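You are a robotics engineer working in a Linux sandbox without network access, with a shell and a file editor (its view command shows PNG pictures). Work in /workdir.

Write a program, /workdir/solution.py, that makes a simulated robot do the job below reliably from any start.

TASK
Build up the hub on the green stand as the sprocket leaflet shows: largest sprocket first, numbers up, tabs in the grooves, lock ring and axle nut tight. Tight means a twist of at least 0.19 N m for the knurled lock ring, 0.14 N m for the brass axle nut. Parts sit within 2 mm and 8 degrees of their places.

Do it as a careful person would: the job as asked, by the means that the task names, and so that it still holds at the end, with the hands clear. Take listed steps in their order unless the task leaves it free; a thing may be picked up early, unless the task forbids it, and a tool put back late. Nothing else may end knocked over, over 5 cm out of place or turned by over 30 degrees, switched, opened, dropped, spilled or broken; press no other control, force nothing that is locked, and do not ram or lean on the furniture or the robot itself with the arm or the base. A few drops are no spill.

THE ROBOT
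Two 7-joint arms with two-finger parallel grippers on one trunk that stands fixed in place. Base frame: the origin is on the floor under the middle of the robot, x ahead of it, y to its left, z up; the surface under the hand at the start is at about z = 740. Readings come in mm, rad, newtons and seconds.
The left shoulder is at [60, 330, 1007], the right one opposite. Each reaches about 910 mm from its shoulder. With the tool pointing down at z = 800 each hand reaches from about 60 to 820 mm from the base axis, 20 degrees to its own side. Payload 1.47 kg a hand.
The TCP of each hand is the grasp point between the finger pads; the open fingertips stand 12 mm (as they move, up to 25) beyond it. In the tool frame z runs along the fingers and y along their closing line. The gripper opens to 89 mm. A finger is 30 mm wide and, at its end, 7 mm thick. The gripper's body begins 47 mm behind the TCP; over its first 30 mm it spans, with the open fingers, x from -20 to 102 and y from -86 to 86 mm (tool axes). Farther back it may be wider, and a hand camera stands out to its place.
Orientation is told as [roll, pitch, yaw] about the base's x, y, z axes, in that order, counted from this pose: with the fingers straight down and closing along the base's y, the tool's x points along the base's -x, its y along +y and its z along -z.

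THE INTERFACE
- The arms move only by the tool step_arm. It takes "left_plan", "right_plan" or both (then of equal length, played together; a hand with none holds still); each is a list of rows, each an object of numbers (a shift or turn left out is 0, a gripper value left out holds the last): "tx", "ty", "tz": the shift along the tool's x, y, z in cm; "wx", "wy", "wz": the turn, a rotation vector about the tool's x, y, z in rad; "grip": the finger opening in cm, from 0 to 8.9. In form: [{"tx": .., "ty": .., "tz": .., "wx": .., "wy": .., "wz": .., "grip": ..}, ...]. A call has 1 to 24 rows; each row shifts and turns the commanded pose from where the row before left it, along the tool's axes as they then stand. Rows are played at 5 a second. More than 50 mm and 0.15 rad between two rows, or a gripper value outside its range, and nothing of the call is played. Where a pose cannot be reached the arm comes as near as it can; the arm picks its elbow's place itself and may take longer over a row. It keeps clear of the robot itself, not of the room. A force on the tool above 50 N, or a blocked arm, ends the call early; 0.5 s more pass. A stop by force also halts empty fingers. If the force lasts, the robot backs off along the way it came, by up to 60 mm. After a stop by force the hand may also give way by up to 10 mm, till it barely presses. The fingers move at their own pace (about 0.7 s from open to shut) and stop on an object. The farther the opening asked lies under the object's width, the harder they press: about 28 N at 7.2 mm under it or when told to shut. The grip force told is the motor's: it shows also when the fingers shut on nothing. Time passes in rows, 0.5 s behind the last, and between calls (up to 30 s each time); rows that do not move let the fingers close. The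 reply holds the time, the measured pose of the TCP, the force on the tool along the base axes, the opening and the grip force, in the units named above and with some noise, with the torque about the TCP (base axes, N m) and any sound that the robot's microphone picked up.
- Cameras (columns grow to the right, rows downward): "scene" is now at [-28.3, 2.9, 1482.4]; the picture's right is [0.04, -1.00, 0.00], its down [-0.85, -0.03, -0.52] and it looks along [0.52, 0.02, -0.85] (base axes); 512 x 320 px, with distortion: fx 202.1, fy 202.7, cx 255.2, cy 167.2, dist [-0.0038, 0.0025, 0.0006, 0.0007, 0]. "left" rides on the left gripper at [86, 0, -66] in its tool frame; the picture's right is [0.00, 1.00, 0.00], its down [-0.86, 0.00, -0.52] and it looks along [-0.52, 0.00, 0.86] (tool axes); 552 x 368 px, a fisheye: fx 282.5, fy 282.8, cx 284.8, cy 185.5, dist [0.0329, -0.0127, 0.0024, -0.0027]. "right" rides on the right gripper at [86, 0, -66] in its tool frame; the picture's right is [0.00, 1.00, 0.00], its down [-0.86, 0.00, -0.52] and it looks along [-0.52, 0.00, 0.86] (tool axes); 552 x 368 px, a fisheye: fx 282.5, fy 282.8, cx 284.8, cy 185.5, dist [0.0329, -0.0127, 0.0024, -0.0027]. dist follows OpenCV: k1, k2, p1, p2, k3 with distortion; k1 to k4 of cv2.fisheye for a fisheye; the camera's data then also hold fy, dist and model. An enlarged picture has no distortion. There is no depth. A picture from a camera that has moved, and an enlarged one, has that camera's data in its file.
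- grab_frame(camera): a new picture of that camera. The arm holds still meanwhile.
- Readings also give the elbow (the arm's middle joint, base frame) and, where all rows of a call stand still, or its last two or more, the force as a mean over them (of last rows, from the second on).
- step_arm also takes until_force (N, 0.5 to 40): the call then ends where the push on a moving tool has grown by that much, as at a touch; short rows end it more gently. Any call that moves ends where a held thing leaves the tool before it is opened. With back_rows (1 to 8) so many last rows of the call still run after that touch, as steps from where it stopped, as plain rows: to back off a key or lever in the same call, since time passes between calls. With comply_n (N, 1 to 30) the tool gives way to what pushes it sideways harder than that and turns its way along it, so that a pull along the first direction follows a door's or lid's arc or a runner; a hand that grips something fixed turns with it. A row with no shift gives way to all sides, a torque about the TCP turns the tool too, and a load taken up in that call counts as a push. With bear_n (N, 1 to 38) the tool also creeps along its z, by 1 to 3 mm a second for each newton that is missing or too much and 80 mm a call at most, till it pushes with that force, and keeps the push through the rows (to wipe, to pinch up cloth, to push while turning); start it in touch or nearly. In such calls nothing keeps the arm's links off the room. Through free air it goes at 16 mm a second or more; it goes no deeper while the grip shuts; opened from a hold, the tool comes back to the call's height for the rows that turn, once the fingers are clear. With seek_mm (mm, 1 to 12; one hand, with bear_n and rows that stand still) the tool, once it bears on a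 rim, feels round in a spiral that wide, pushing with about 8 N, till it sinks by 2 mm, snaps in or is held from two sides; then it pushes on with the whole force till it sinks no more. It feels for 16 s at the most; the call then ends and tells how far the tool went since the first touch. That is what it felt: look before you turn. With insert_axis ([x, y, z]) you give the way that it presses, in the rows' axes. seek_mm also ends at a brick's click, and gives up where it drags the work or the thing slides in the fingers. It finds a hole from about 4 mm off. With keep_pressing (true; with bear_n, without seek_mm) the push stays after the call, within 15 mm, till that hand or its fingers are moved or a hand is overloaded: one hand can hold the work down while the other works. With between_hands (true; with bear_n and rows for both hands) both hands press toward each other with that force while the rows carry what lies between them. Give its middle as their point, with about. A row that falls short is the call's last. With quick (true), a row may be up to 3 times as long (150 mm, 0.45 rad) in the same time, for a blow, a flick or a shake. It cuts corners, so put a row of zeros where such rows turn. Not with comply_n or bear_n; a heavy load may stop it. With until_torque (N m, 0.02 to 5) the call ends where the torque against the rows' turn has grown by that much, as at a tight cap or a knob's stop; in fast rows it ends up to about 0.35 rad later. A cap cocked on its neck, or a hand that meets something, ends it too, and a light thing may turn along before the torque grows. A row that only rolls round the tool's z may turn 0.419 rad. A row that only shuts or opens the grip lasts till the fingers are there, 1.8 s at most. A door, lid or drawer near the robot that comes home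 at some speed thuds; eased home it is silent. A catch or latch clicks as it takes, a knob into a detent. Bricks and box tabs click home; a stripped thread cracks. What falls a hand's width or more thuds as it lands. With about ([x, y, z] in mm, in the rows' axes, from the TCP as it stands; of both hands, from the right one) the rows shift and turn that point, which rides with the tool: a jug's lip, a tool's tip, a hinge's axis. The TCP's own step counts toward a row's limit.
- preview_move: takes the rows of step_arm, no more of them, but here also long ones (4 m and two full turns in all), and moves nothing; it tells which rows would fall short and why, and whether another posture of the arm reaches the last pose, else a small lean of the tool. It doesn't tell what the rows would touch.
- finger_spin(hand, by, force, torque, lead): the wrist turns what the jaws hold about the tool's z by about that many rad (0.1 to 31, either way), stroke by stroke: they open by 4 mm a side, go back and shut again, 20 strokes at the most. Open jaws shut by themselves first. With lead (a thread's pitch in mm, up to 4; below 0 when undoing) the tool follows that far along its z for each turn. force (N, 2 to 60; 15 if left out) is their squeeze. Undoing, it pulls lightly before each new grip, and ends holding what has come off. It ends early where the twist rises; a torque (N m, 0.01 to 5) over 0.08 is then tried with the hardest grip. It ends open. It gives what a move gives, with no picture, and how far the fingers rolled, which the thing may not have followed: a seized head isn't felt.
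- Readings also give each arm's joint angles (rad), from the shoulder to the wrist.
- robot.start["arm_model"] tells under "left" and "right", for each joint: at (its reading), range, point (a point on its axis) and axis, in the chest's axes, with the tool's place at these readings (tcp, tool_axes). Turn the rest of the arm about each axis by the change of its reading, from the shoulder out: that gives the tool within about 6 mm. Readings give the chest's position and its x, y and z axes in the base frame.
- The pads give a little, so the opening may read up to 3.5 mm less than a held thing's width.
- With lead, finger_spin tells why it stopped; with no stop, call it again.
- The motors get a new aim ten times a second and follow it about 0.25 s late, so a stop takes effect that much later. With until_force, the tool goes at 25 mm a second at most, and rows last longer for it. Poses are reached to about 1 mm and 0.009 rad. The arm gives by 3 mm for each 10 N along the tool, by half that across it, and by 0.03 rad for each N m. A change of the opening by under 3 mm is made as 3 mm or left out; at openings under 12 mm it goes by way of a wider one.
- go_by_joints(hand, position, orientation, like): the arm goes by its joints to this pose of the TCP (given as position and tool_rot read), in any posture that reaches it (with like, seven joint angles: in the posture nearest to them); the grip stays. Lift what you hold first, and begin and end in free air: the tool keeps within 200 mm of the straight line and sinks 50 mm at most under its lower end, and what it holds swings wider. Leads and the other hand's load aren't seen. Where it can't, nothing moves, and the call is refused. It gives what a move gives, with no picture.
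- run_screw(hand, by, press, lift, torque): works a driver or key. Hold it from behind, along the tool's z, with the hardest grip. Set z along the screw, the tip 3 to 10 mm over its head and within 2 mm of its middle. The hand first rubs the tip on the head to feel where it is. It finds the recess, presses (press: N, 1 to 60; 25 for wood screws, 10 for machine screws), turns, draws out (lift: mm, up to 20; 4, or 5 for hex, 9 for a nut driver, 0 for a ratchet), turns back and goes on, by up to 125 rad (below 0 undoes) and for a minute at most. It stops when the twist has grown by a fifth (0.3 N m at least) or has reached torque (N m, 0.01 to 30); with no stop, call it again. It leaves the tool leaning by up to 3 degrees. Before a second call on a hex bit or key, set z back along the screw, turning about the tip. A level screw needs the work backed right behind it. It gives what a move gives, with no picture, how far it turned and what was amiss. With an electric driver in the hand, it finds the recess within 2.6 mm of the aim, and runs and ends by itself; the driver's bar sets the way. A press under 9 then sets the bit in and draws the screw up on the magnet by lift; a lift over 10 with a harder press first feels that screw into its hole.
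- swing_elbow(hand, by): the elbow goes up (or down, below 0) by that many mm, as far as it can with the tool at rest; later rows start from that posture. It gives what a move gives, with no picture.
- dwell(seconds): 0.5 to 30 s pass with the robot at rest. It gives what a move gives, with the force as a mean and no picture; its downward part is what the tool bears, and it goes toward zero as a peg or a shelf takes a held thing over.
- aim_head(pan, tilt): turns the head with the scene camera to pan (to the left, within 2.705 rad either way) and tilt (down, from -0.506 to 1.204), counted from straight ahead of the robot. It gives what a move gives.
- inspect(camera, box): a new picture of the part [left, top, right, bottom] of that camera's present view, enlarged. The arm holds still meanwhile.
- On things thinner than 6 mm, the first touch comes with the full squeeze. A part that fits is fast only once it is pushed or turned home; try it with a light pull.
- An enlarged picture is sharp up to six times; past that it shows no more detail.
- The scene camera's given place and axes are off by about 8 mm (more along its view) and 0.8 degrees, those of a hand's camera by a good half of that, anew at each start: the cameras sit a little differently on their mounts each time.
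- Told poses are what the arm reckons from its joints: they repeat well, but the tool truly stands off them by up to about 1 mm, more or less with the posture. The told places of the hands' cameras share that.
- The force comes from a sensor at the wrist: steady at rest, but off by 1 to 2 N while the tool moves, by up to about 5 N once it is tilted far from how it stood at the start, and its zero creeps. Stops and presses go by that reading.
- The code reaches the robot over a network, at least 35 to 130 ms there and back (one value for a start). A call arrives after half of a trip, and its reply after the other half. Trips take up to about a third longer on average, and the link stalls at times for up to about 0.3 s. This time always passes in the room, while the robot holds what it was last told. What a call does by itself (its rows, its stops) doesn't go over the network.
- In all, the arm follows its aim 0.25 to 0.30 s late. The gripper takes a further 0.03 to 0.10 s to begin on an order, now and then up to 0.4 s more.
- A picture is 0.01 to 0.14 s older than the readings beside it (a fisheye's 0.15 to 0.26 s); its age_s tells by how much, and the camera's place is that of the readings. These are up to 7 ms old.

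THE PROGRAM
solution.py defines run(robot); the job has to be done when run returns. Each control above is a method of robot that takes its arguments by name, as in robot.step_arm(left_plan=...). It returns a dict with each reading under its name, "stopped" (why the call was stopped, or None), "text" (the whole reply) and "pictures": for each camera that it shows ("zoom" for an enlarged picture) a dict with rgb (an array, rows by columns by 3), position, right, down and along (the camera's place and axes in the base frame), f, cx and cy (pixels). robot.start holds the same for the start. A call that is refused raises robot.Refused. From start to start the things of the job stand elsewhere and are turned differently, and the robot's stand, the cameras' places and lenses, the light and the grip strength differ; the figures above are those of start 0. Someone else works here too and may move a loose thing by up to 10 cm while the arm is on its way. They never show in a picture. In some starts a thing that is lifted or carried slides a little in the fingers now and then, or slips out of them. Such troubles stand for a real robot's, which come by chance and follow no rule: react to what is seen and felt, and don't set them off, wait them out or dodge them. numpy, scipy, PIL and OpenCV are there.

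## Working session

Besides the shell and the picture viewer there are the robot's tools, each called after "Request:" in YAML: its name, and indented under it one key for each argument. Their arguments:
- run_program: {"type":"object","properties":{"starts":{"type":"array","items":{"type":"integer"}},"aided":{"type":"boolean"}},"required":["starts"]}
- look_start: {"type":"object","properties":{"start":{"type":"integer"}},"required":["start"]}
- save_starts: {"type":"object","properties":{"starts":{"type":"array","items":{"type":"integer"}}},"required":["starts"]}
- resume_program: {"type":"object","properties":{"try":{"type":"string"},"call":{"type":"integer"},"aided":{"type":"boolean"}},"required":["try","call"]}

Start 0 reads:
time: 0.0
left_position: [447.8, 223.9, 1018.0]
left_tool_rot: [-0.002, 0.0, 0.0]
left_wrist_force: [0.0, 0.0, 0.0]
left_torque: [0.0, 0.0, 0.0]
left_grip_width: 88.8
left_finger_force: 0.0
left_joint angles: [1.321, -0.442, -0.894, 2.145, -0.351, 1.3, -2.567]
left_elbow: [76.1, 433.1, 1286.0]
right_position: [422.3, -189.7, 1022.0]
right_tool_rot: [0.0, 0.0, 0.0]
right_wrist_force: [0.0, 0.0, 0.0]
right_torque: [0.0, 0.0, 0.0]
right_grip_width: 88.8
right_finger_force: 0.1
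right_joint angles: [1.414, -0.508, -0.86, 2.175, -0.389, 1.333, -2.424]
right_elbow: [81.8, -446.8, 1279.9]
chest position: [0.2, 0.2, 1006.9]
chest axes: [[1.0, 0.0004, 0.0], [-0.0004, 1.0, 0.0], [0.0, 0.0, 1.0]]
head pan, tilt: [0.04, 1.021]
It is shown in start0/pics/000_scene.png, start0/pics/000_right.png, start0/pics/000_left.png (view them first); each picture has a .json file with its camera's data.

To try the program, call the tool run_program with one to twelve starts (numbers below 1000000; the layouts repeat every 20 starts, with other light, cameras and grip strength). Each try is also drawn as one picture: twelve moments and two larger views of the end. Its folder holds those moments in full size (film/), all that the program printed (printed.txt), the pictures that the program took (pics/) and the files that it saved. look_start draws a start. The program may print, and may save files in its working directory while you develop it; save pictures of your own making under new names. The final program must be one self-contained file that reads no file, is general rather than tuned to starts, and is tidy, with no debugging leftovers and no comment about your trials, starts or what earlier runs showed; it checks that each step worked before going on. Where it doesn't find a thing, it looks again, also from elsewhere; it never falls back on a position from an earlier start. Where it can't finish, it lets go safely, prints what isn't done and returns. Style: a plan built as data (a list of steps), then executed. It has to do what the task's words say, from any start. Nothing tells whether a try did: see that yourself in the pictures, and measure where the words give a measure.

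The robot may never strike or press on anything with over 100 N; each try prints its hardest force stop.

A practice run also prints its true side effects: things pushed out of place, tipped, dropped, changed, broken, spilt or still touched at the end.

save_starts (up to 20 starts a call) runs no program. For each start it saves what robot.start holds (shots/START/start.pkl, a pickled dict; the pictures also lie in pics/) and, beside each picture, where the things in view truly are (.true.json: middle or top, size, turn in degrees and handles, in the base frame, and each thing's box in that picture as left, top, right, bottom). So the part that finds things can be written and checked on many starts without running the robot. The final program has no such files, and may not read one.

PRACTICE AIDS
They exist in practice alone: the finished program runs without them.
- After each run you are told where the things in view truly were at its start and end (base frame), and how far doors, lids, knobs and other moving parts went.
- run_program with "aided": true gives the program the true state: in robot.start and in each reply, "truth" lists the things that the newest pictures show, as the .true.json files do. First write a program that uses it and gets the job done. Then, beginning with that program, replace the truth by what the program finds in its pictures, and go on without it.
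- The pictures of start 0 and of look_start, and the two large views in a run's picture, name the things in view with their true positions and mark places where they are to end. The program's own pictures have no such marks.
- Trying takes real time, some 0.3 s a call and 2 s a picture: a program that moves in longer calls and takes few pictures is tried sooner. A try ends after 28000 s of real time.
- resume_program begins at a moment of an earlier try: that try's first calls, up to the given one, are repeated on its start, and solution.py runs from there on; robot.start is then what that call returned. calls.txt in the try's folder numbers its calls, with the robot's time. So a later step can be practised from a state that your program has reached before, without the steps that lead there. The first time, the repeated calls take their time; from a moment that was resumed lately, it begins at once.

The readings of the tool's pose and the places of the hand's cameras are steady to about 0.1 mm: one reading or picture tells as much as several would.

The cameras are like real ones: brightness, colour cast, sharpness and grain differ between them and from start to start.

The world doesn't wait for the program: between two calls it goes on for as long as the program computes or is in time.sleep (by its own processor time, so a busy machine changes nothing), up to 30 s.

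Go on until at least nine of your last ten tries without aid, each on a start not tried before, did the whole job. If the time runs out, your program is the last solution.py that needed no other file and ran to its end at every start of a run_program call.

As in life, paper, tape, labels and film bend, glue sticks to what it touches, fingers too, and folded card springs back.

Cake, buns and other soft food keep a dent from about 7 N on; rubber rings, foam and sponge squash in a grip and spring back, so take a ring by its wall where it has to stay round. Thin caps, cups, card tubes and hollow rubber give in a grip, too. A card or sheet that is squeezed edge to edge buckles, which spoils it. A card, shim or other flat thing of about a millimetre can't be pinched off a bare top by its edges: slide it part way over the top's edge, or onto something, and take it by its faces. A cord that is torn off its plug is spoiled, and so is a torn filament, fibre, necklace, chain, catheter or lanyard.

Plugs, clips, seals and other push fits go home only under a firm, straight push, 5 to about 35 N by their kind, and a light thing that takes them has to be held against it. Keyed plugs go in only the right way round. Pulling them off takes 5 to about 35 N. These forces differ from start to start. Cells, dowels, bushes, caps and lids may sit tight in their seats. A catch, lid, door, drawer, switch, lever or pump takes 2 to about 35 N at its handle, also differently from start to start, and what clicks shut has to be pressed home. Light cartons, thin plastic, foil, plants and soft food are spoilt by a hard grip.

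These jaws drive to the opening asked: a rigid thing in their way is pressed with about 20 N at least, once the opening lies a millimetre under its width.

```bash
cd /workdir; ls -laR . | head -50; cat start0/pics/*.json; nproc; free -g; python3 -c "import cv2, scipy, numpy; print(cv2.__version__, scipy.__version__, numpy.__version__)"
```

```text
.:
total 16
drwxr-xr-x  4 agent agent 4096 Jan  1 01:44 .
drwxr-xr-x 22 root  root  4096 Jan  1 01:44 ..
drwxr-xr-x  2 agent agent 4096 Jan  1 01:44 pics
drwxr-xr-x  3 agent agent 4096 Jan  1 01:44 start0

./pics:
total 8
drwxr-xr-x 2 agent agent 4096 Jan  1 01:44 .
drwxr-xr-x 4 agent agent 4096 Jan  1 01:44 ..

./start0:
total 12
drwxr-xr-x 3 agent agent 4096 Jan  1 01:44 .
drwxr-xr-x 4 agent agent 4096 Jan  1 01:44 ..
drwxr-xr-x 2 agent agent 4096 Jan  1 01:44 pics

./start0/pics:
total 916
drwxr-xr-x 2 agent agent   4096 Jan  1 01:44 .
drwxr-xr-x 3 agent agent   4096 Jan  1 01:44 ..
-rw-r--r-- 1 agent agent    272 Jan  1  1970 000_left.json
-rw-r--r-- 1 agent agent 315318 Jan  1  1970 000_left.png
-rw-r--r-- 1 agent agent    272 Jan  1  1970 000_right.json
-rw-r--r-- 1 agent agent 337590 Jan  1  1970 000_right.png
-rw-r--r-- 1 agent agent    269 Jan  1  1970 000_scene.json
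-rw-r--r-- 1 agent agent 259893 Jan  1  1970 000_scene.png
{"position": [361.7, 223.2, 1084.5], "right": [-0.0025, 1.0, -0.0024], "down": [0.8562, 0.0034, 0.5167], "along": [0.5167, -0.0008, -0.8562], "f": 282.5, "cx": 284.8, "cy": 185.5, "fy": 282.8, "dist": [0.0329, -0.0127, 0.0024, -0.0027], "model": "fisheye", "age_s": 0.185}{"position": [335.3, -189.6, 1087.5], "right": [-0.0028, 1.0, -0.0007], "down": [0.8559, 0.0028, 0.5172], "along": [0.5172, 0.0008, -0.8559], "f": 282.5, "cx": 284.8, "cy": 185.5, "fy": 282.8, "dist": [0.0329, -0.0127, 0.0024, -0.0027], "model": "fisheye", "age_s": 0.211}{"position": [-28.3, 2.9, 1482.4], "right": [0.04, -0.9992, 0.0], "down": [-0.8523, -0.0341, -0.522], "along": [0.5216, 0.0209, -0.8529], "f": 202.1, "cx": 255.2, "cy": 167.2, "fy": 202.7, "dist": [-0.0038, 0.0025, 0.0006, 0.0007, 0], "model": "radial", "age_s": 0.043}2
               total        used        free      shared  buff/cache   available
Mem:               3           0           3           0           0           3
Swap:              0           0           0
4.12.0 1.16.1 2.3.5
```

View /workdir/start0/pics/000_scene.png

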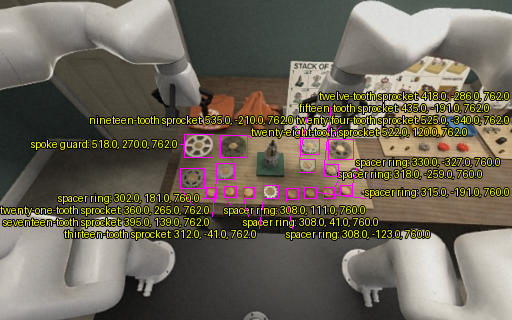

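View /workdir/start0/pics/000_right.png

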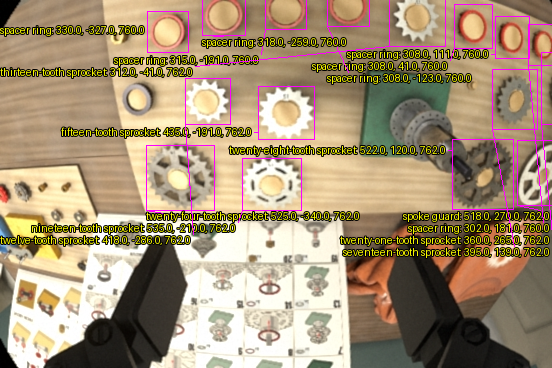

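View /workdir/start0/pics/000_left.png

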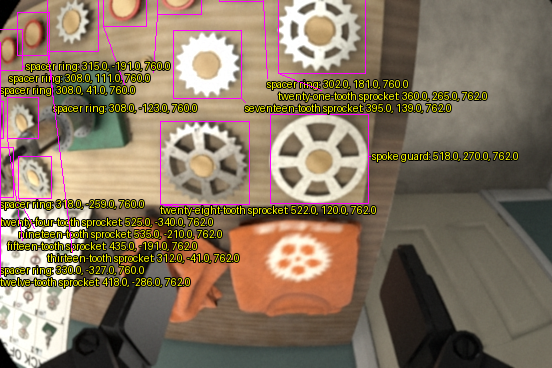

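Request:
save_starts:
  starts: [0,1,2,3,4,5,6,7,8,9,10,11,12,13,14,15,16,17,18,19]

```text
shots/0: start.pkl, pics/000_scene.true.json, pics/000_right.true.json, pics/000_left.true.json
shots/1: start.pkl, pics/000_scene.true.json, pics/000_right.true.json, pics/000_left.true.json
shots/2: start.pkl, pics/000_scene.true.json, pics/000_right.true.json, pics/000_left.true.json
shots/3: start.pkl, pics/000_scene.true.json, pics/000_right.true.json, pics/000_left.true.json
shots/4: start.pkl, pics/000_scene.true.json, pics/000_right.true.json, pics/000_left.true.json
shots/5: start.pkl, pics/000_scene.true.json, pics/000_right.true.json, pics/000_left.true.json
shots/6: start.pkl, pics/000_scene.true.json, pics/000_right.true.json, pics/000_left.true.json
shots/7: start.pkl, pics/000_scene.true.json, pics/000_right.true.json, pics/000_left.true.json
shots/8: start.pkl, pics/000_scene.true.json, pics/000_right.true.json, pics/000_left.true.json
shots/9: start.pkl, pics/000_scene.true.json, pics/000_right.true.json, pics/000_left.true.json
shots/10: start.pkl, pics/000_scene.true.json, pics/000_right.true.json, pics/000_left.true.json
shots/11: start.pkl, pics/000_scene.true.json, pics/000_right.true.json, pics/000_left.true.json
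shots/12: start.pkl, pics/000_scene.true.json, pics/000_right.true.json, pics/000_left.true.json
shots/13: start.pkl, pics/000_scene.true.json, pics/000_right.true.json, pics/000_left.true.json
shots/14: start.pkl, pics/000_scene.true.json, pics/000_right.true.json, pics/000_left.true.json
shots/15: start.pkl, pics/000_scene.true.json, pics/000_right.true.json, pics/000_left.true.json
shots/16: start.pkl, pics/000_scene.true.json, pics/000_right.true.json, pics/000_left.true.json
shots/17: start.pkl, pics/000_scene.true.json, pics/000_right.true.json, pics/000_left.true.json
shots/18: start.pkl, pics/000_scene.true.json, pics/000_right.true.json, pics/000_left.true.json
shots/19: start.pkl, pics/000_scene.true.json, pics/000_right.true.json, pics/000_left.true.json
```

Request:
look_start:
  start: 1

```text
time: 0.0
left_position: [406.3, 495.5, 1102.2]
left_tool_rot: [0.0, 0.0, 0.0]
left_wrist_force: [0.0, 0.0, 0.0]
left_torque: [0.0, 0.0, 0.0]
left_grip_width: 88.9
left_finger_force: 0.1
left_joint angles: [-1.36, -0.445, 0.703, 1.962, 0.283, 1.529, 2.424]
left_elbow: [74.0, 234.9, 1289.1]
right_position: [463.1, 12.7, 1072.5]
right_tool_rot: [0.0, 0.0, -0.002]
right_wrist_force: [0.0, 0.0, 0.0]
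right_torque: [0.0, 0.0, 0.0]
right_grip_width: 88.9
right_finger_force: 0.1
right_joint angles: [0.55, 0.18, 0.176, 1.52, -0.031, 1.443, -2.414]
right_elbow: [143.2, -267.9, 1286.0]
chest position: [0.1, -0.1, 1007.0]
chest axes: [[1.0, 0.0, 0.0], [0.0, 1.0, 0.0], [0.0, 0.0, 1.0]]
head pan, tilt: [0.22, 1.061]
pictures: runs/002_start1/pics/000_scene.png, runs/002_start1/pics/000_right.png, runs/002_start1/pics/000_left.png
```

```bash
cd /workdir; ls shots/0 shots/0/pics; python3 -c "
import json
d=json.load(open('shots/0/pics/000_scene.true.json'))
print(type(d))
if isinstance(d,dict):
    for k,v in d.items():
        if isinstance(v,list):
            for x in v: print(k,x)
        else: print(k,v)
else:
    for x in d: print(x)
import pickle
s=pickle.load(open('shots/0/start.pkl','rb'))
for k,v in s.items():
    if k!='pictures': print(k,v)
print(s['pictures']['left'].keys())
"
```

```text
shots/0:
pics
start.pkl

shots/0/pics:
000_left.json
000_left.png
000_left.true.json
000_right.json
000_right.png
000_right.true.json
000_scene.json
000_scene.png
000_scene.true.json
<class 'dict'>
time_s 0.0
things {'name': 'spoke guard', 'centre': [518.0, 270.0, 762.0], 'size': [124.0, 124.0, 2.0], 'yaw': -90.0, 'tilt': 0, 'foot_top_z': [761.0, 763.0], 'box': [184, 134, 213, 157]}
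things {'name': 'twenty-eight-tooth sprocket', 'centre': [522.0, 120.0, 762.0], 'size': [118.0, 118.0, 2.0], 'yaw': -90.0, 'tilt': 0, 'foot_top_z': [761.0, 763.0], 'box': [220, 135, 247, 157]}
things {'name': 'spacer ring', 'centre': [302.0, 181.0, 760.0], 'size': [41.0, 42.0, 3.0], 'yaw': -90.0, 'tilt': 0, 'foot_top_z': [759.0, 762.0], 'box': [206, 187, 216, 198]}
things {'name': 'twenty-four-tooth sprocket', 'centre': [525.0, -340.0, 762.0], 'size': [102.0, 102.0, 2.0], 'yaw': -90.0, 'tilt': 0, 'foot_top_z': [761.0, 763.0], 'box': [328, 139, 353, 159]}
things {'name': 'spacer ring', 'centre': [308.0, 111.0, 760.0], 'size': [41.0, 42.0, 3.0], 'yaw': -90.0, 'tilt': 0, 'foot_top_z': [759.0, 762.0], 'box': [224, 186, 236, 197]}
things {'name': 'twenty-one-tooth sprocket', 'centre': [360.0, 265.0, 762.0], 'size': [90.0, 90.0, 2.0], 'yaw': -90.0, 'tilt': 0, 'foot_top_z': [761.0, 763.0], 'box': [180, 168, 204, 188]}
things {'name': 'spacer ring', 'centre': [308.0, 41.0, 760.0], 'size': [41.0, 42.0, 3.0], 'yaw': -90.0, 'tilt': 0, 'foot_top_z': [759.0, 762.0], 'box': [243, 187, 254, 198]}
things {'name': 'nineteen-tooth sprocket', 'centre': [535.0, -210.0, 762.0], 'size': [82.0, 82.0, 2.0], 'yaw': -90.0, 'tilt': 0, 'foot_top_z': [761.0, 763.0], 'box': [300, 138, 319, 154]}
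things {'name': 'spacer ring', 'centre': [308.0, -123.0, 760.0], 'size': [41.0, 42.0, 3.0], 'yaw': -90.0, 'tilt': 0, 'foot_top_z': [759.0, 762.0], 'box': [286, 188, 298, 199]}
things {'name': 'seventeen-tooth sprocket', 'centre': [395.0, 139.0, 762.0], 'size': [73.0, 74.0, 2.0], 'yaw': -90.0, 'tilt': 0, 'foot_top_z': [761.0, 763.0], 'box': [216, 163, 234, 179]}
things {'name': 'spacer ring', 'centre': [315.0, -191.0, 760.0], 'size': [41.0, 42.0, 3.0], 'yaw': -90.0, 'tilt': 0, 'foot_top_z': [759.0, 762.0], 'box': [304, 187, 316, 198]}
things {'name': 'fifteen-tooth sprocket', 'centre': [435.0, -191.0, 762.0], 'size': [65.0, 66.0, 2.0], 'yaw': -90.0, 'tilt': 0, 'foot_top_z': [761.0, 763.0], 'box': [299, 159, 315, 172]}
things {'name': 'spacer ring', 'centre': [318.0, -259.0, 760.0], 'size': [41.0, 42.0, 3.0], 'yaw': -90.0, 'tilt': 0, 'foot_top_z': [759.0, 762.0], 'box': [323, 187, 334, 198]}
things {'name': 'thirteen-tooth sprocket', 'centre': [312.0, -41.0, 762.0], 'size': [57.0, 58.0, 2.0], 'yaw': -90.0, 'tilt': 0, 'foot_top_z': [761.0, 763.0], 'box': [263, 185, 278, 198]}
things {'name': 'spacer ring', 'centre': [330.0, -327.0, 760.0], 'size': [41.0, 42.0, 3.0], 'yaw': -90.0, 'tilt': 0, 'foot_top_z': [759.0, 762.0], 'box': [340, 185, 352, 195]}
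things {'name': 'twelve-tooth sprocket', 'centre': [418.0, -286.0, 762.0], 'size': [53.0, 54.0, 2.0], 'yaw': -90.0, 'tilt': 0, 'foot_top_z': [761.0, 763.0], 'box': [324, 164, 338, 176]}
stopped None
text time: 0.0
left_position: [447.8, 223.9, 1018.0]
left_tool_rot: [-0.002, 0.0, 0.0]
left_wrist_force: [0.0, 0.0, 0.0]
left_torque: [0.0, 0.0, 0.0]
left_grip_width: 88.8
left_finger_force: 0.0
left_joint angles: [1.321, -0.442, -0.894, 2.145, -0.351, 1.3, -2.567]
left_elbow: [76.1, 433.1, 1286.0]
right_position: [422.3, -189.7, 1022.0]
right_tool_rot: [0.0, 0.0, 0.0]
right_wrist_force: [0.0, 0.0, 0.0]
right_torque: [0.0, 0.0, 0.0]
right_grip_width: 88.8
right_finger_force: 0.1
right_joint angles: [1.414, -0.508, -0.86, 2.175, -0.389, 1.333, -2.424]
right_elbow: [81.8, -446.8, 1279.9]
chest position: [0.2, 0.2, 1006.9]
chest axes: [[1.0, 0.0004, 0.0], [-0.0004, 1.0, 0.0], [0.0, 0.0, 1.0]]
head pan, tilt: [0.04, 1.021]
time 0.0
left_position [447.8, 223.9, 1018.0]
left_tool_rot [-0.002, 0.0, 0.0]
left_wrist_force [0.0, 0.0, 0.0]
left_torque [0.0, 0.0, 0.0]
left_grip_width 88.8
left_finger_force 0.0
left_joint angles [1.321, -0.442, -0.894, 2.145, -0.351, 1.3, -2.567]
left_elbow [76.1, 433.1, 1286.0]
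right_position [422.3, -189.7, 1022.0]
right_tool_rot [0.0, 0.0, 0.0]
right_wrist_force [0.0, 0.0, 0.0]
right_torque [0.0, 0.0, 0.0]
right_grip_width 88.8
right_finger_force 0.1
right_joint angles [1.414, -0.508, -0.86, 2.175, -0.389, 1.333, -2.424]
right_elbow [81.8, -446.8, 1279.9]
chest position [0.2, 0.2, 1006.9]
chest axes [[1.0, 0.0004, 0.0], [-0.0004, 1.0, 0.0], [0.0, 0.0, 1.0]]
head pan, tilt [0.04, 1.021]
arm_model {'left': {'at': [1.32052, -0.44087, -0.89413, 2.14501, -0.35133, 1.29992, -2.56825], 'range': [[-3.05433, 3.05433], [-2.02458, 2.05949], [-3.05433, 3.05433], [-0.05236, 3.15905], [-3.05433, 3.05433], [-1.65806, 3.10669], [-3.05433, 3.05433]], 'point': [[60.0, 330.0, 0.0], [60.0, 330.0, 0.0], [29.0, 451.2, 265.0], [76.0, 432.5, 279.0], [384.1, 265.3, 257.7], [384.1, 265.3, 257.7], [447.9, 223.9, 160.8]], 'axis': [[0.0, 0.0, -1.0], [0.9688, 0.2477, 0.0], [0.1057, -0.4135, -0.9043], [0.432, 0.8382, -0.3328], [-0.8094, 0.5231, 0.2668], [0.5425, 0.8401, -0.0012], [-0.0001, 0.0014, 1.0]], 'slides': [False, False, False, False, False, False, False], 'tcp': [448.0, 223.7, 11.0], 'tool_axes': [[-1.0, 0.0001, -0.0001], [0.0001, 1.0, -0.0014], [0.0001, -0.0014, -1.0]]}, 'right': {'at': [1.41389, -0.50807, -0.86062, 2.17503, -0.38973, 1.33291, -2.42496], 'range': [[-3.05433, 3.05433], [-2.02458, 2.05949], [-3.05433, 3.05433], [-0.05236, 3.15905], [-3.05433, 3.05433], [-1.65806, 3.10669], [-3.05433, 3.05433]], 'point': [[60.0, -330.0, 0.0], [60.0, -330.0, 0.0], [37.7, -470.8, 256.0], [81.7, -447.5, 272.6], [364.7, -239.9, 261.7], [364.7, -239.9, 261.7], [422.1, -189.9, 164.7]], 'axis': [[0.0, 0.0, 1.0], [-0.9877, 0.1562, 0.0], [-0.076, -0.4805, 0.8737], [-0.5405, 0.7562, 0.3689], [0.7327, 0.6385, -0.2354], [-0.6571, 0.7538, -0.0004], [0.0005, -0.0001, -1.0]], 'slides':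 [False, False, False, False, False, False, False], 'tcp': [422.1, -190.0, 14.9], 'tool_axes': [[-1.0, -0.0002, -0.0005], [-0.0002, 1.0, -0.0001], [0.0005, -0.0001, -1.0]]}}
dict_keys(['position', 'right', 'down', 'along', 'f', 'cx', 'cy', 'fy', 'dist', 'model', 'age_s', 'rgb'])
```

View /workdir/runs/002_start1/pics/000_scene.png

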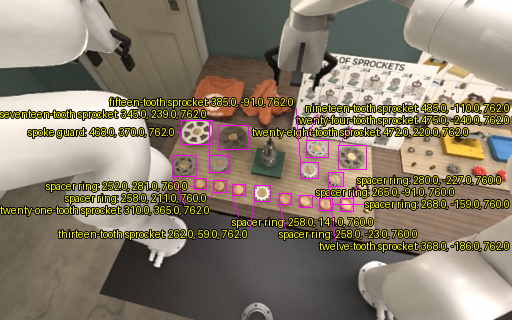

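```bash
cd /workdir; python3 -c "
import json,pickle
for i in range(20):
    d=json.load(open(f'shots/{i}/pics/000_scene.true.json'))
    s=pickle.load(open(f'shots/{i}/start.pkl','rb'))
    print(i, s['left_position'], s['right_position'], s['head pan, tilt'], [k for k in d if k not in('things','time_s')])
    print('   ', ' | '.join(f\"{t['name'][:9]} {t['centre'][0]:.0f},{t['centre'][1]:.0f},{t['centre'][2]:.0f} {t['yaw']:.0f}\" for t in d['things']))
"
python3 -c "
from PIL import Image
W=Image.new('RGB',(512*4,320*5))
for i in range(20):
    W.paste(Image.open(f'/workdir/shots/{i}/pics/000_scene.png'),((i%4)*512,(i//4)*320))
W.save('/workdir/pics/allscene.png')
"
```

```text
0 [447.8, 223.9, 1018.0] [422.3, -189.7, 1022.0] [0.04, 1.021] []
    spoke gua 518,270,762 -90 | twenty-ei 522,120,762 -90 | spacer ri 302,181,760 -90 | twenty-fo 525,-340,762 -90 | spacer ri 308,111,760 -90 | twenty-on 360,265,762 -90 | spacer ri 308,41,760 -90 | nineteen- 535,-210,762 -90 | spacer ri 308,-123,760 -90 | seventeen 395,139,762 -90 | spacer ri 315,-191,760 -90 | fifteen-t 435,-191,762 -90 | spacer ri 318,-259,760 -90 | thirteen- 312,-41,762 -90 | spacer ri 330,-327,760 -90 | twelve-to 418,-286,762 -90
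1 [406.3, 495.5, 1102.2] [463.1, 12.7, 1072.5] [0.22, 1.061] []
    spoke gua 468,370,762 -90 | twenty-ei 472,220,762 -90 | spacer ri 252,281,760 -90 | twenty-fo 475,-240,762 -90 | spacer ri 258,211,760 -90 | twenty-on 310,365,762 -90 | spacer ri 258,141,760 -90 | nineteen- 485,-110,762 -90 | spacer ri 258,-23,760 -90 | seventeen 345,239,762 -90 | spacer ri 265,-91,760 -90 | fifteen-t 385,-91,762 -90 | spacer ri 268,-159,760 -90 | thirteen- 262,59,762 -90 | spacer ri 280,-227,760 -90 | twelve-to 368,-186,762 -90
2 [393.2, 244.8, 1120.9] [446.4, -122.9, 1052.0] [-0.08, 1.026] []
    spoke gua 518,320,762 -90 | twenty-ei 522,170,762 -90 | spacer ri 302,231,760 -90 | twenty-fo 525,-290,762 -90 | spacer ri 308,161,760 -90 | twenty-on 360,315,762 -90 | spacer ri 308,91,760 -90 | nineteen- 535,-160,762 -90 | spacer ri 308,-73,760 -90 | seventeen 395,189,762 -90 | spacer ri 315,-141,760 -90 | fifteen-t 435,-141,762 -90 | spacer ri 318,-209,760 -90 | thirteen- 312,9,762 -90 | spacer ri 330,-277,760 -90 | twelve-to 418,-236,762 -90
3 [354.5, 167.2, 1119.5] [414.2, -206.3, 1024.3] [-0.056, 0.986] []
    spoke gua 568,270,762 -90 | twenty-ei 572,120,762 -90 | spacer ri 352,181,760 -90 | twenty-fo 575,-340,762 -90 | spacer ri 358,111,760 -90 | twenty-on 410,265,762 -90 | spacer ri 358,41,760 -90 | nineteen- 585,-210,762 -90 | spacer ri 358,-123,760 -90 | seventeen 445,139,762 -90 | spacer ri 365,-190,760 -90 | fifteen-t 485,-191,762 -90 | spacer ri 368,-258,760 -90 | thirteen- 362,-41,762 -90 | spacer ri 380,-326,760 -90 | twelve-to 468,-286,762 -90
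4 [388.4, 251.5, 1077.9] [454.5, -85.5, 1036.0] [0.103, 0.934] []
    spoke gua 618,370,762 -90 | twenty-ei 622,220,762 -90 | spacer ri 402,282,760 -90 | twenty-fo 625,-240,762 -90 | spacer ri 408,212,760 -90 | twenty-on 460,365,762 -90 | spacer ri 408,142,760 -90 | nineteen- 635,-110,762 -90 | spacer ri 408,-22,760 -90 | seventeen 495,239,762 -90 | spacer ri 415,-90,760 -90 | fifteen-t 535,-91,762 -90 | spacer ri 418,-158,760 -90 | thirteen- 412,59,762 -90 | spacer ri 430,-226,760 -90 | twelve-to 518,-186,762 -90
5 [516.9, 86.9, 1046.3] [411.0, -212.8, 1028.8] [-0.124, 1.03] []
    spoke gua 518,220,762 -90 | twenty-ei 522,70,762 -90 | spacer ri 302,131,760 -90 | twenty-fo 525,-390,762 -90 | spacer ri 308,61,760 -90 | twenty-on 360,215,762 -90 | spacer ri 308,-9,760 -90 | nineteen- 535,-260,762 -90 | spacer ri 308,-173,760 -90 | seventeen 395,89,762 -90 | spacer ri 315,-241,760 -90 | fifteen-t 435,-241,762 -90 | spacer ri 318,-309,760 -90 | thirteen- 312,-91,762 -90 | spacer ri 330,-377,760 -90 | twelve-to 418,-336,762 -90
6 [376.9, 106.5, 1071.3] [404.7, -223.3, 1030.4] [-0.148, 1.005] []
    spoke gua 568,220,762 -90 | twenty-ei 572,70,762 -90 | spacer ri 352,131,760 -90 | twenty-fo 575,-390,762 -90 | spacer ri 358,61,760 -90 | twenty-on 410,215,762 -90 | spacer ri 358,-9,760 -90 | nineteen- 585,-260,762 -90 | spacer ri 358,-173,760 -90 | seventeen 445,89,762 -90 | spacer ri 365,-240,760 -90 | fifteen-t 485,-241,762 -90 | spacer ri 368,-308,760 -90 | thirteen- 362,-91,762 -90 | spacer ri 380,-376,760 -90 | twelve-to 468,-336,762 -90
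7 [422.5, 189.4, 1082.1] [443.3, -132.8, 1018.6] [-0.059, 1.033] []
    spoke gua 518,320,762 -90 | twenty-ei 522,170,762 -90 | spacer ri 302,231,760 -90 | twenty-fo 525,-290,762 -90 | spacer ri 308,161,760 -90 | twenty-on 360,315,762 -90 | spacer ri 308,91,760 -90 | nineteen- 535,-160,762 -90 | spacer ri 308,-73,760 -90 | seventeen 395,189,762 -90 | spacer ri 315,-141,760 -90 | fifteen-t 435,-141,762 -90 | spacer ri 318,-209,760 -90 | thirteen- 312,9,762 -90 | spacer ri 330,-277,760 -90 | twelve-to 418,-236,762 -90
8 [477.8, 347.6, 1046.2] [373.9, -115.7, 1086.1] [0.045, 1.014] []
    spoke gua 518,370,762 -90 | twenty-ei 522,220,762 -90 | spacer ri 302,281,760 -90 | twenty-fo 525,-240,762 -90 | spacer ri 308,211,760 -90 | twenty-on 360,365,762 -90 | spacer ri 308,141,760 -90 | nineteen- 535,-110,762 -90 | spacer ri 308,-23,760 -90 | seventeen 395,239,762 -90 | spacer ri 315,-91,760 -90 | fifteen-t 435,-91,762 -90 | spacer ri 318,-159,760 -90 | thirteen- 312,59,762 -90 | spacer ri 330,-227,760 -90 | twelve-to 418,-186,762 -90
9 [328.7, 212.7, 1123.8] [375.7, -110.7, 1111.9] [0.023, 1.063] []
    spoke gua 468,320,762 -90 | twenty-ei 472,170,762 -90 | spacer ri 252,231,760 -90 | twenty-fo 475,-290,762 -90 | spacer ri 258,161,760 -90 | twenty-on 310,315,762 -90 | spacer ri 258,91,760 -90 | nineteen- 485,-160,762 -90 | spacer ri 258,-73,760 -90 | seventeen 345,189,762 -90 | spacer ri 265,-141,760 -90 | fifteen-t 385,-141,762 -90 | spacer ri 268,-209,760 -90 | thirteen- 262,9,762 -90 | spacer ri 280,-277,760 -90 | twelve-to 368,-236,762 -90
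10 [441.7, 138.4, 1031.3] [428.4, -176.8, 1065.1] [-0.054, 1.091] []
    spoke gua 468,270,762 -90 | twenty-ei 472,120,762 -90 | spacer ri 252,181,760 -90 | twenty-fo 475,-340,762 -90 | spacer ri 258,111,760 -90 | twenty-on 310,265,762 -90 | spacer ri 258,41,760 -90 | nineteen- 485,-210,762 -90 | spacer ri 258,-123,760 -90 | seventeen 345,139,762 -90 | spacer ri 265,-191,760 -90 | fifteen-t 385,-191,762 -90 | spacer ri 268,-259,760 -90 | thirteen- 262,-41,762 -90 | spacer ri 280,-327,760 -90 | twelve-to 368,-286,762 -90
11 [455.0, 215.2, 1050.7] [432.0, -165.6, 1036.8] [0.033, 0.923] []
    spoke gua 618,320,762 -90 | twenty-ei 622,170,762 -90 | spacer ri 402,232,760 -90 | twenty-fo 625,-290,762 -90 | spacer ri 408,162,760 -90 | twenty-on 460,315,762 -90 | spacer ri 408,92,760 -90 | nineteen- 635,-160,762 -90 | spacer ri 408,-72,760 -90 | seventeen 495,189,762 -90 | spacer ri 415,-140,760 -90 | fifteen-t 535,-141,762 -90 | spacer ri 418,-208,760 -90 | thirteen- 412,9,762 -90 | spacer ri 430,-276,760 -90 | twelve-to 518,-236,762 -90
12 [448.8, 112.3, 1026.9] [414.1, -337.3, 1025.2] [-0.14, 0.942] []
    spoke gua 618,220,762 -90 | twenty-ei 622,70,762 -90 | spacer ri 402,132,760 -90 | twenty-fo 625,-390,762 -90 | spacer ri 408,62,760 -90 | twenty-on 460,215,762 -90 | spacer ri 408,-8,760 -90 | nineteen- 635,-260,762 -90 | spacer ri 408,-172,760 -90 | seventeen 495,89,762 -90 | spacer ri 415,-240,760 -90 | fifteen-t 535,-241,762 -90 | spacer ri 418,-308,760 -90 | thirteen- 412,-91,762 -90 | spacer ri 430,-376,760 -90 | twelve-to 518,-336,762 -90
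13 [393.7, 243.3, 1084.5] [383.6, -78.4, 1067.8] [0.012, 1.059] []
    spoke gua 468,320,762 -90 | twenty-ei 472,170,762 -90 | spacer ri 252,231,760 -90 | twenty-fo 475,-290,762 -90 | spacer ri 258,161,760 -90 | twenty-on 310,315,762 -90 | spacer ri 258,91,760 -90 | nineteen- 485,-160,762 -90 | spacer ri 258,-73,760 -90 | seventeen 345,189,762 -90 | spacer ri 265,-141,760 -90 | fifteen-t 385,-141,762 -90 | spacer ri 268,-209,760 -90 | thirteen- 262,9,762 -90 | spacer ri 280,-277,760 -90 | twelve-to 368,-236,762 -90
14 [425.0, 316.3, 1048.6] [496.0, -15.5, 1041.6] [0.134, 1.054] []
    spoke gua 468,320,762 -90 | twenty-ei 472,170,762 -90 | spacer ri 252,231,760 -90 | twenty-fo 475,-290,762 -90 | spacer ri 258,161,760 -90 | twenty-on 310,315,762 -90 | spacer ri 258,91,760 -90 | nineteen- 485,-160,762 -90 | spacer ri 258,-73,760 -90 | seventeen 345,189,762 -90 | spacer ri 265,-141,760 -90 | fifteen-t 385,-141,762 -90 | spacer ri 268,-209,760 -90 | thirteen- 262,9,762 -90 | spacer ri 280,-277,760 -90 | twelve-to 368,-236,762 -90
15 [425.8, 181.5, 1027.5] [441.1, -140.2, 1054.6] [-0.023, 0.92] []
    spoke gua 618,270,762 -90 | twenty-ei 622,120,762 -90 | spacer ri 402,182,760 -90 | twenty-fo 625,-340,762 -90 | spacer ri 408,112,760 -90 | twenty-on 460,265,762 -90 | spacer ri 408,42,760 -90 | nineteen- 635,-210,762 -90 | spacer ri 408,-122,760 -90 | seventeen 495,139,762 -90 | spacer ri 415,-190,760 -90 | fifteen-t 535,-191,762 -90 | spacer ri 418,-258,760 -90 | thirteen- 412,-41,762 -90 | spacer ri 430,-326,760 -90 | twelve-to 518,-286,762 -90
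16 [343.7, 187.4, 1123.6] [371.9, -124.0, 1123.3] [-0.136, 1.042] []
    spoke gua 518,270,762 -90 | twenty-ei 522,120,762 -90 | spacer ri 302,181,760 -90 | twenty-fo 525,-340,762 -90 | spacer ri 308,111,760 -90 | twenty-on 360,265,762 -90 | spacer ri 308,41,760 -90 | nineteen- 535,-210,762 -90 | spacer ri 308,-123,760 -90 | seventeen 395,139,762 -90 | spacer ri 315,-191,760 -90 | fifteen-t 435,-191,762 -90 | spacer ri 318,-259,760 -90 | thirteen- 312,-41,762 -90 | spacer ri 330,-327,760 -90 | twelve-to 418,-286,762 -90
17 [425.3, 182.3, 1036.4] [407.4, -219.9, 1030.3] [-0.173, 1.07] []
    spoke gua 468,270,762 -90 | twenty-ei 472,120,762 -90 | spacer ri 252,181,760 -90 | twenty-fo 475,-340,762 -90 | spacer ri 258,111,760 -90 | twenty-on 310,265,762 -90 | spacer ri 258,41,760 -90 | nineteen- 485,-210,762 -90 | spacer ri 258,-123,760 -90 | seventeen 345,139,762 -90 | spacer ri 265,-191,760 -90 | fifteen-t 385,-191,762 -90 | spacer ri 268,-259,760 -90 | thirteen- 262,-41,762 -90 | spacer ri 280,-327,760 -90 | twelve-to 368,-286,762 -90
18 [372.7, 118.4, 1073.1] [414.1, -206.1, 1066.5] [-0.143, 1.023] []
    spoke gua 518,270,762 -90 | twenty-ei 522,120,762 -90 | spacer ri 302,181,760 -90 | twenty-fo 525,-340,762 -90 | spacer ri 308,111,760 -90 | twenty-on 360,265,762 -90 | spacer ri 308,41,760 -90 | nineteen- 535,-210,762 -90 | spacer ri 308,-123,760 -90 | seventeen 395,139,762 -90 | spacer ri 315,-191,760 -90 | fifteen-t 435,-191,762 -90 | spacer ri 318,-259,760 -90 | thirteen- 312,-41,762 -90 | spacer ri 330,-327,760 -90 | twelve-to 418,-286,762 -90
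19 [429.1, 171.4, 1030.2] [429.0, -173.5, 1015.3] [0.0, 0.922] []
    spoke gua 618,270,762 -90 | twenty-ei 622,120,762 -90 | spacer ri 402,182,760 -90 | twenty-fo 625,-340,762 -90 | spacer ri 408,112,760 -90 | twenty-on 460,265,762 -90 | spacer ri 408,42,760 -90 | nineteen- 635,-210,762 -90 | spacer ri 408,-122,760 -90 | seventeen 495,139,762 -90 | spacer ri 415,-190,760 -90 | fifteen-t 535,-191,762 -90 | spacer ri 418,-258,760 -90 | thirteen- 412,-41,762 -90 | spacer ri 430,-326,760 -90 | twelve-to 518,-286,762 -90
```

View /workdir/pics/allscene.png

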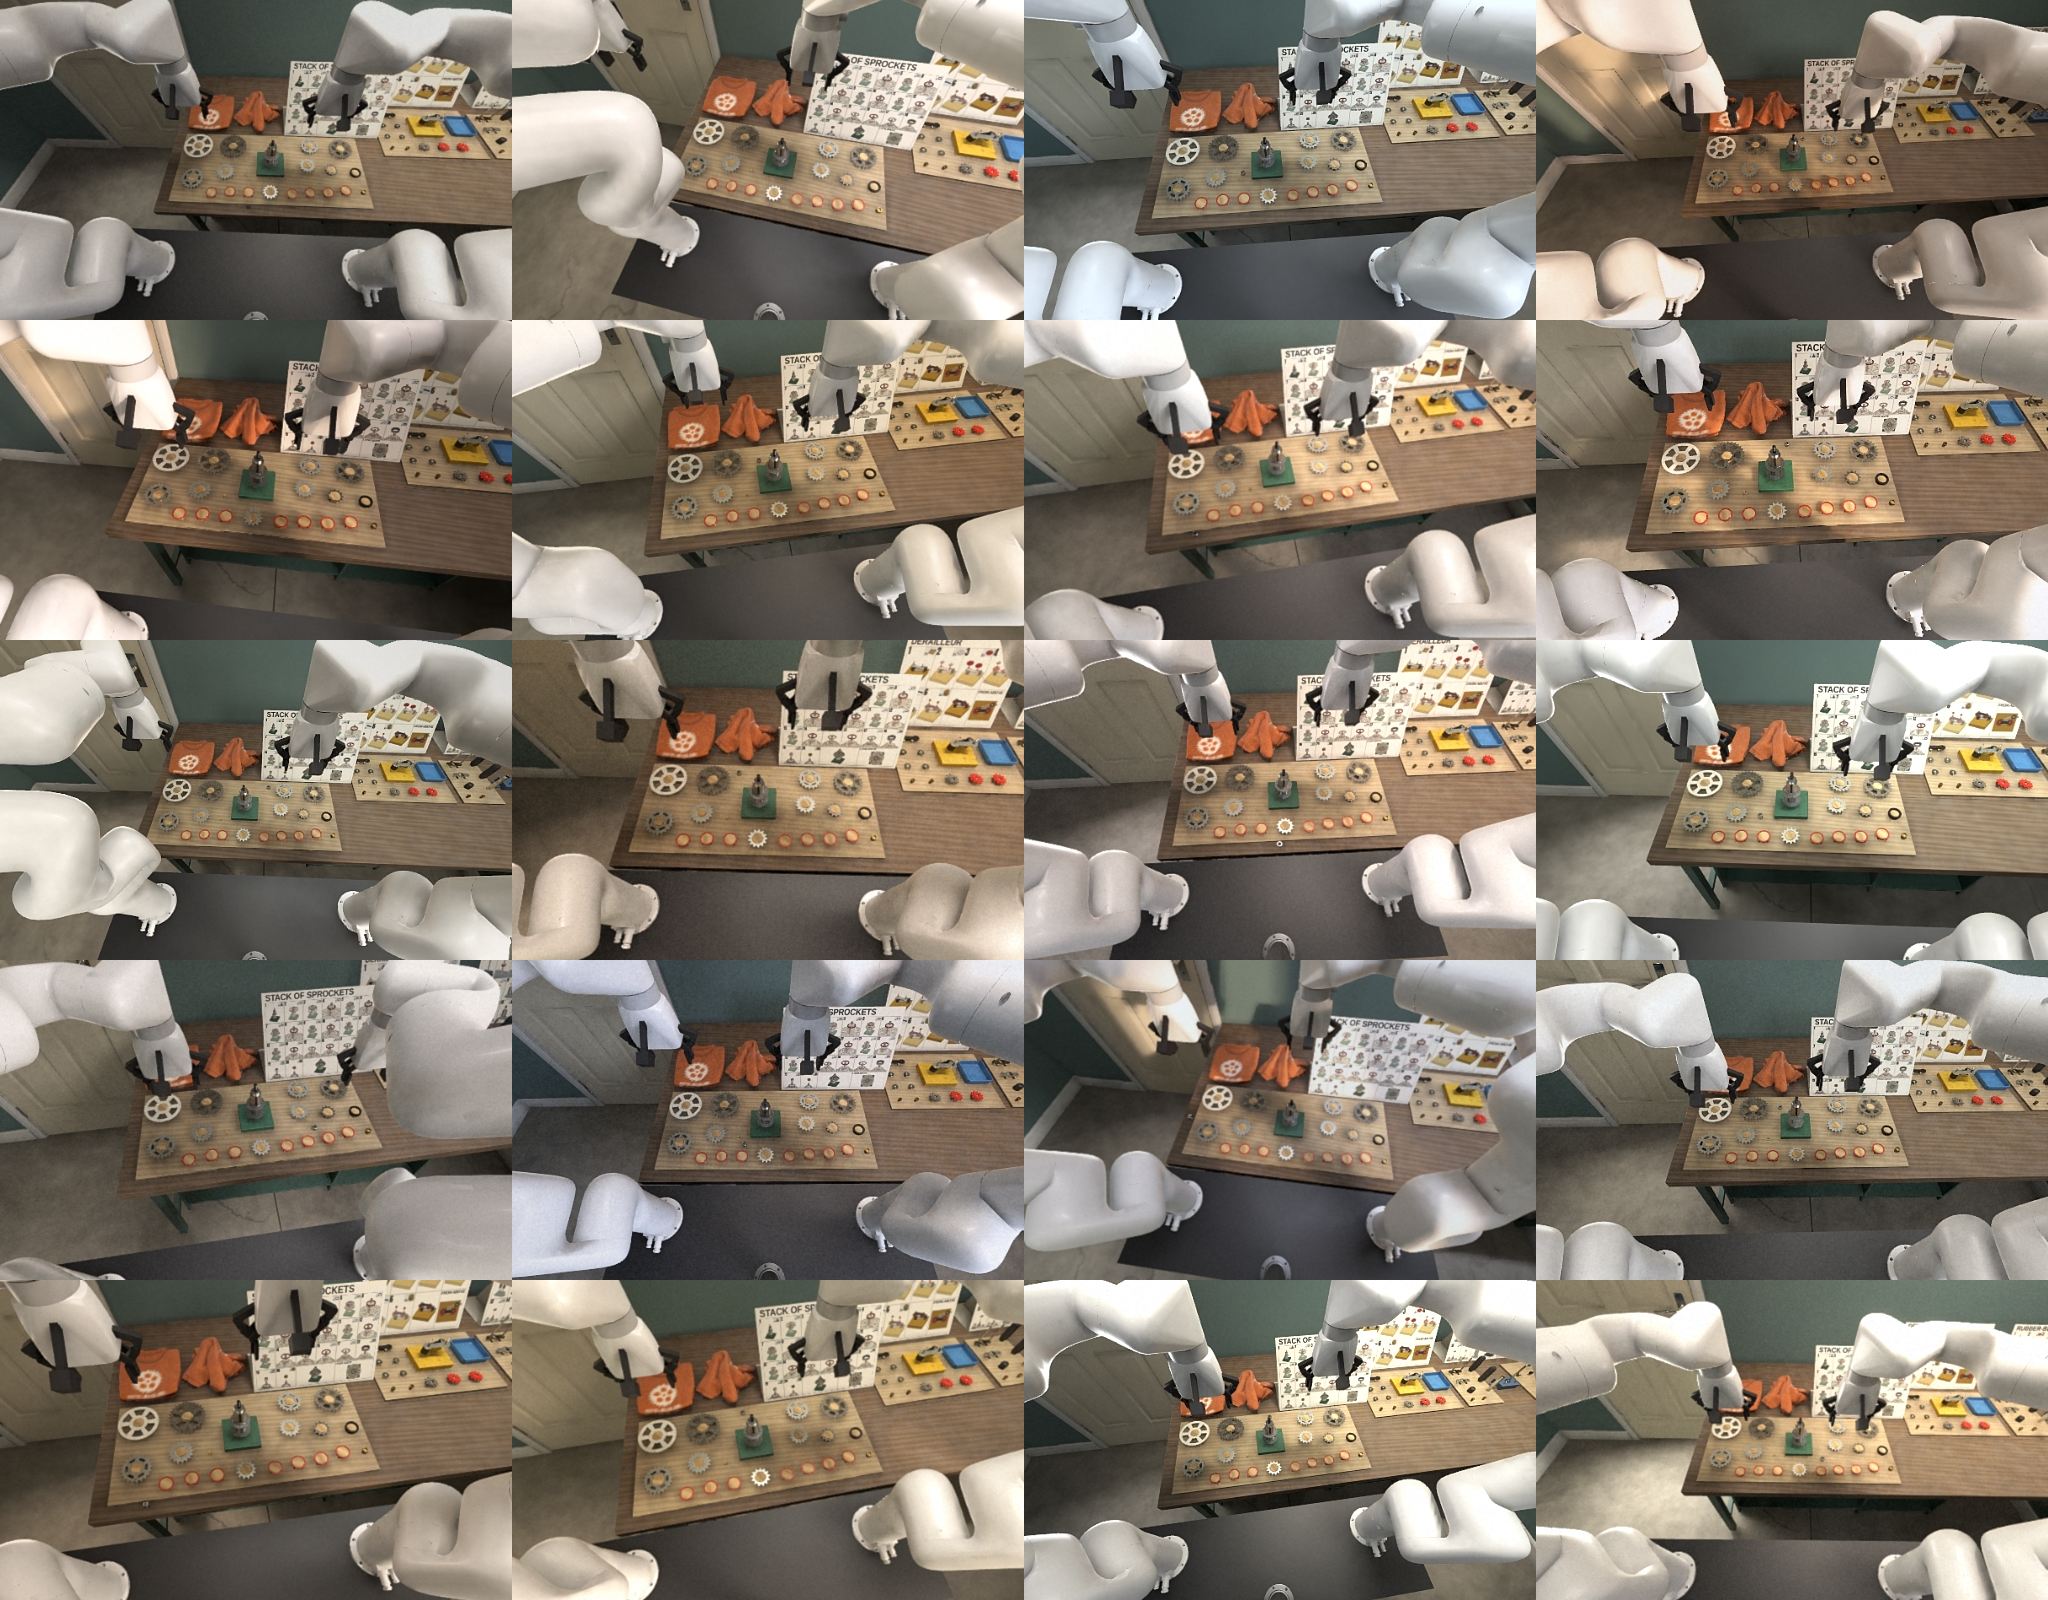

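```bash
mkdir -p /workdir/dev; cd /workdir; cat > dev/lib0.py <<'EOF'
import numpy as np, cv2, pickle, math
from scipy.spatial.transform import Rotation as Rot
R0 = np.diag([-1.0, 1.0, -1.0])
def rmat(rpy): return Rot.from_euler('xyz', rpy).as_matrix() @ R0
class Bot:
    def __init__(s, robot):
        s.r = robot; s.last = robot.start; s.n = 0
    def pose(s, h): return np.array(s.last[h+'_position'], float), rmat(s.last[h+'_tool_rot'])
    def rows(s, h, p, R, step=40., astep=0.14, grip=None):
        p0, Rc = s.pose(h)
        rv = Rot.from_matrix(Rc.T @ R).as_rotvec()
        n = max(1, int(np.ceil(max(np.linalg.norm(np.array(p)-p0)/step, np.linalg.norm(rv)/astep))))
        out = []
        for i in range(n):
            d = Rc.T @ (np.array(p)-p0)/n/10
            row = dict(tx=d[0], ty=d[1], tz=d[2], wx=rv[0]/n, wy=rv[1]/n, wz=rv[2]/n)
            if grip is not None: row['grip'] = grip/10
            out.append({k: float(v) for k, v in row.items()})
            Rc = Rc @ Rot.from_rotvec(rv/n).as_matrix()
        return out
    def move(s, h, p, rpy=(0,0,0), grip=None, step=40., **kw):
        rows = s.rows(h, p, rmat(rpy), step=step, grip=grip)
        while rows:
            s.last = s.r.step_arm(**{h+'_plan': rows[:24]}, **kw); rows = rows[24:]
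            if s.last['stopped']: break
        print('move', h, np.round(p,1), rpy, '->', s.last[h+'_position'], s.last[h+'_tool_rot'], s.last[h+'_wrist_force'], s.last[h+'_grip_width'], s.last['stopped'], list(s.last.get('pictures',{})), s.last['time'])
        return s.last
EOF
cat > dev/e1.py <<'EOF'
def run(robot):
    b = Bot(robot)
    r = b.move('right', [350, -450, 1020])
    print(r['text'])
    r = b.move('left', [350, 400, 1020])
    r = robot.grab_frame(camera='scene'); print(r['text'])
    for box in ([280,55,390,140],[285,60,340,100],[335,60,390,100],[283,97,338,137],[333,97,388,137],[235,130,305,185]):
        r = robot.inspect(camera='scene', box=box); print(r['text']); print({k:(v if k!='rgb' else v.shape) for k,v in r['pictures']['zoom'].items()})
    b.move('right', [520, -260, 1000], (0,-0.3,0))
    r = robot.grab_frame(camera='right')
EOF
cat dev/lib0.py dev/e1.py > solution.py
```

```text
(no output)
```

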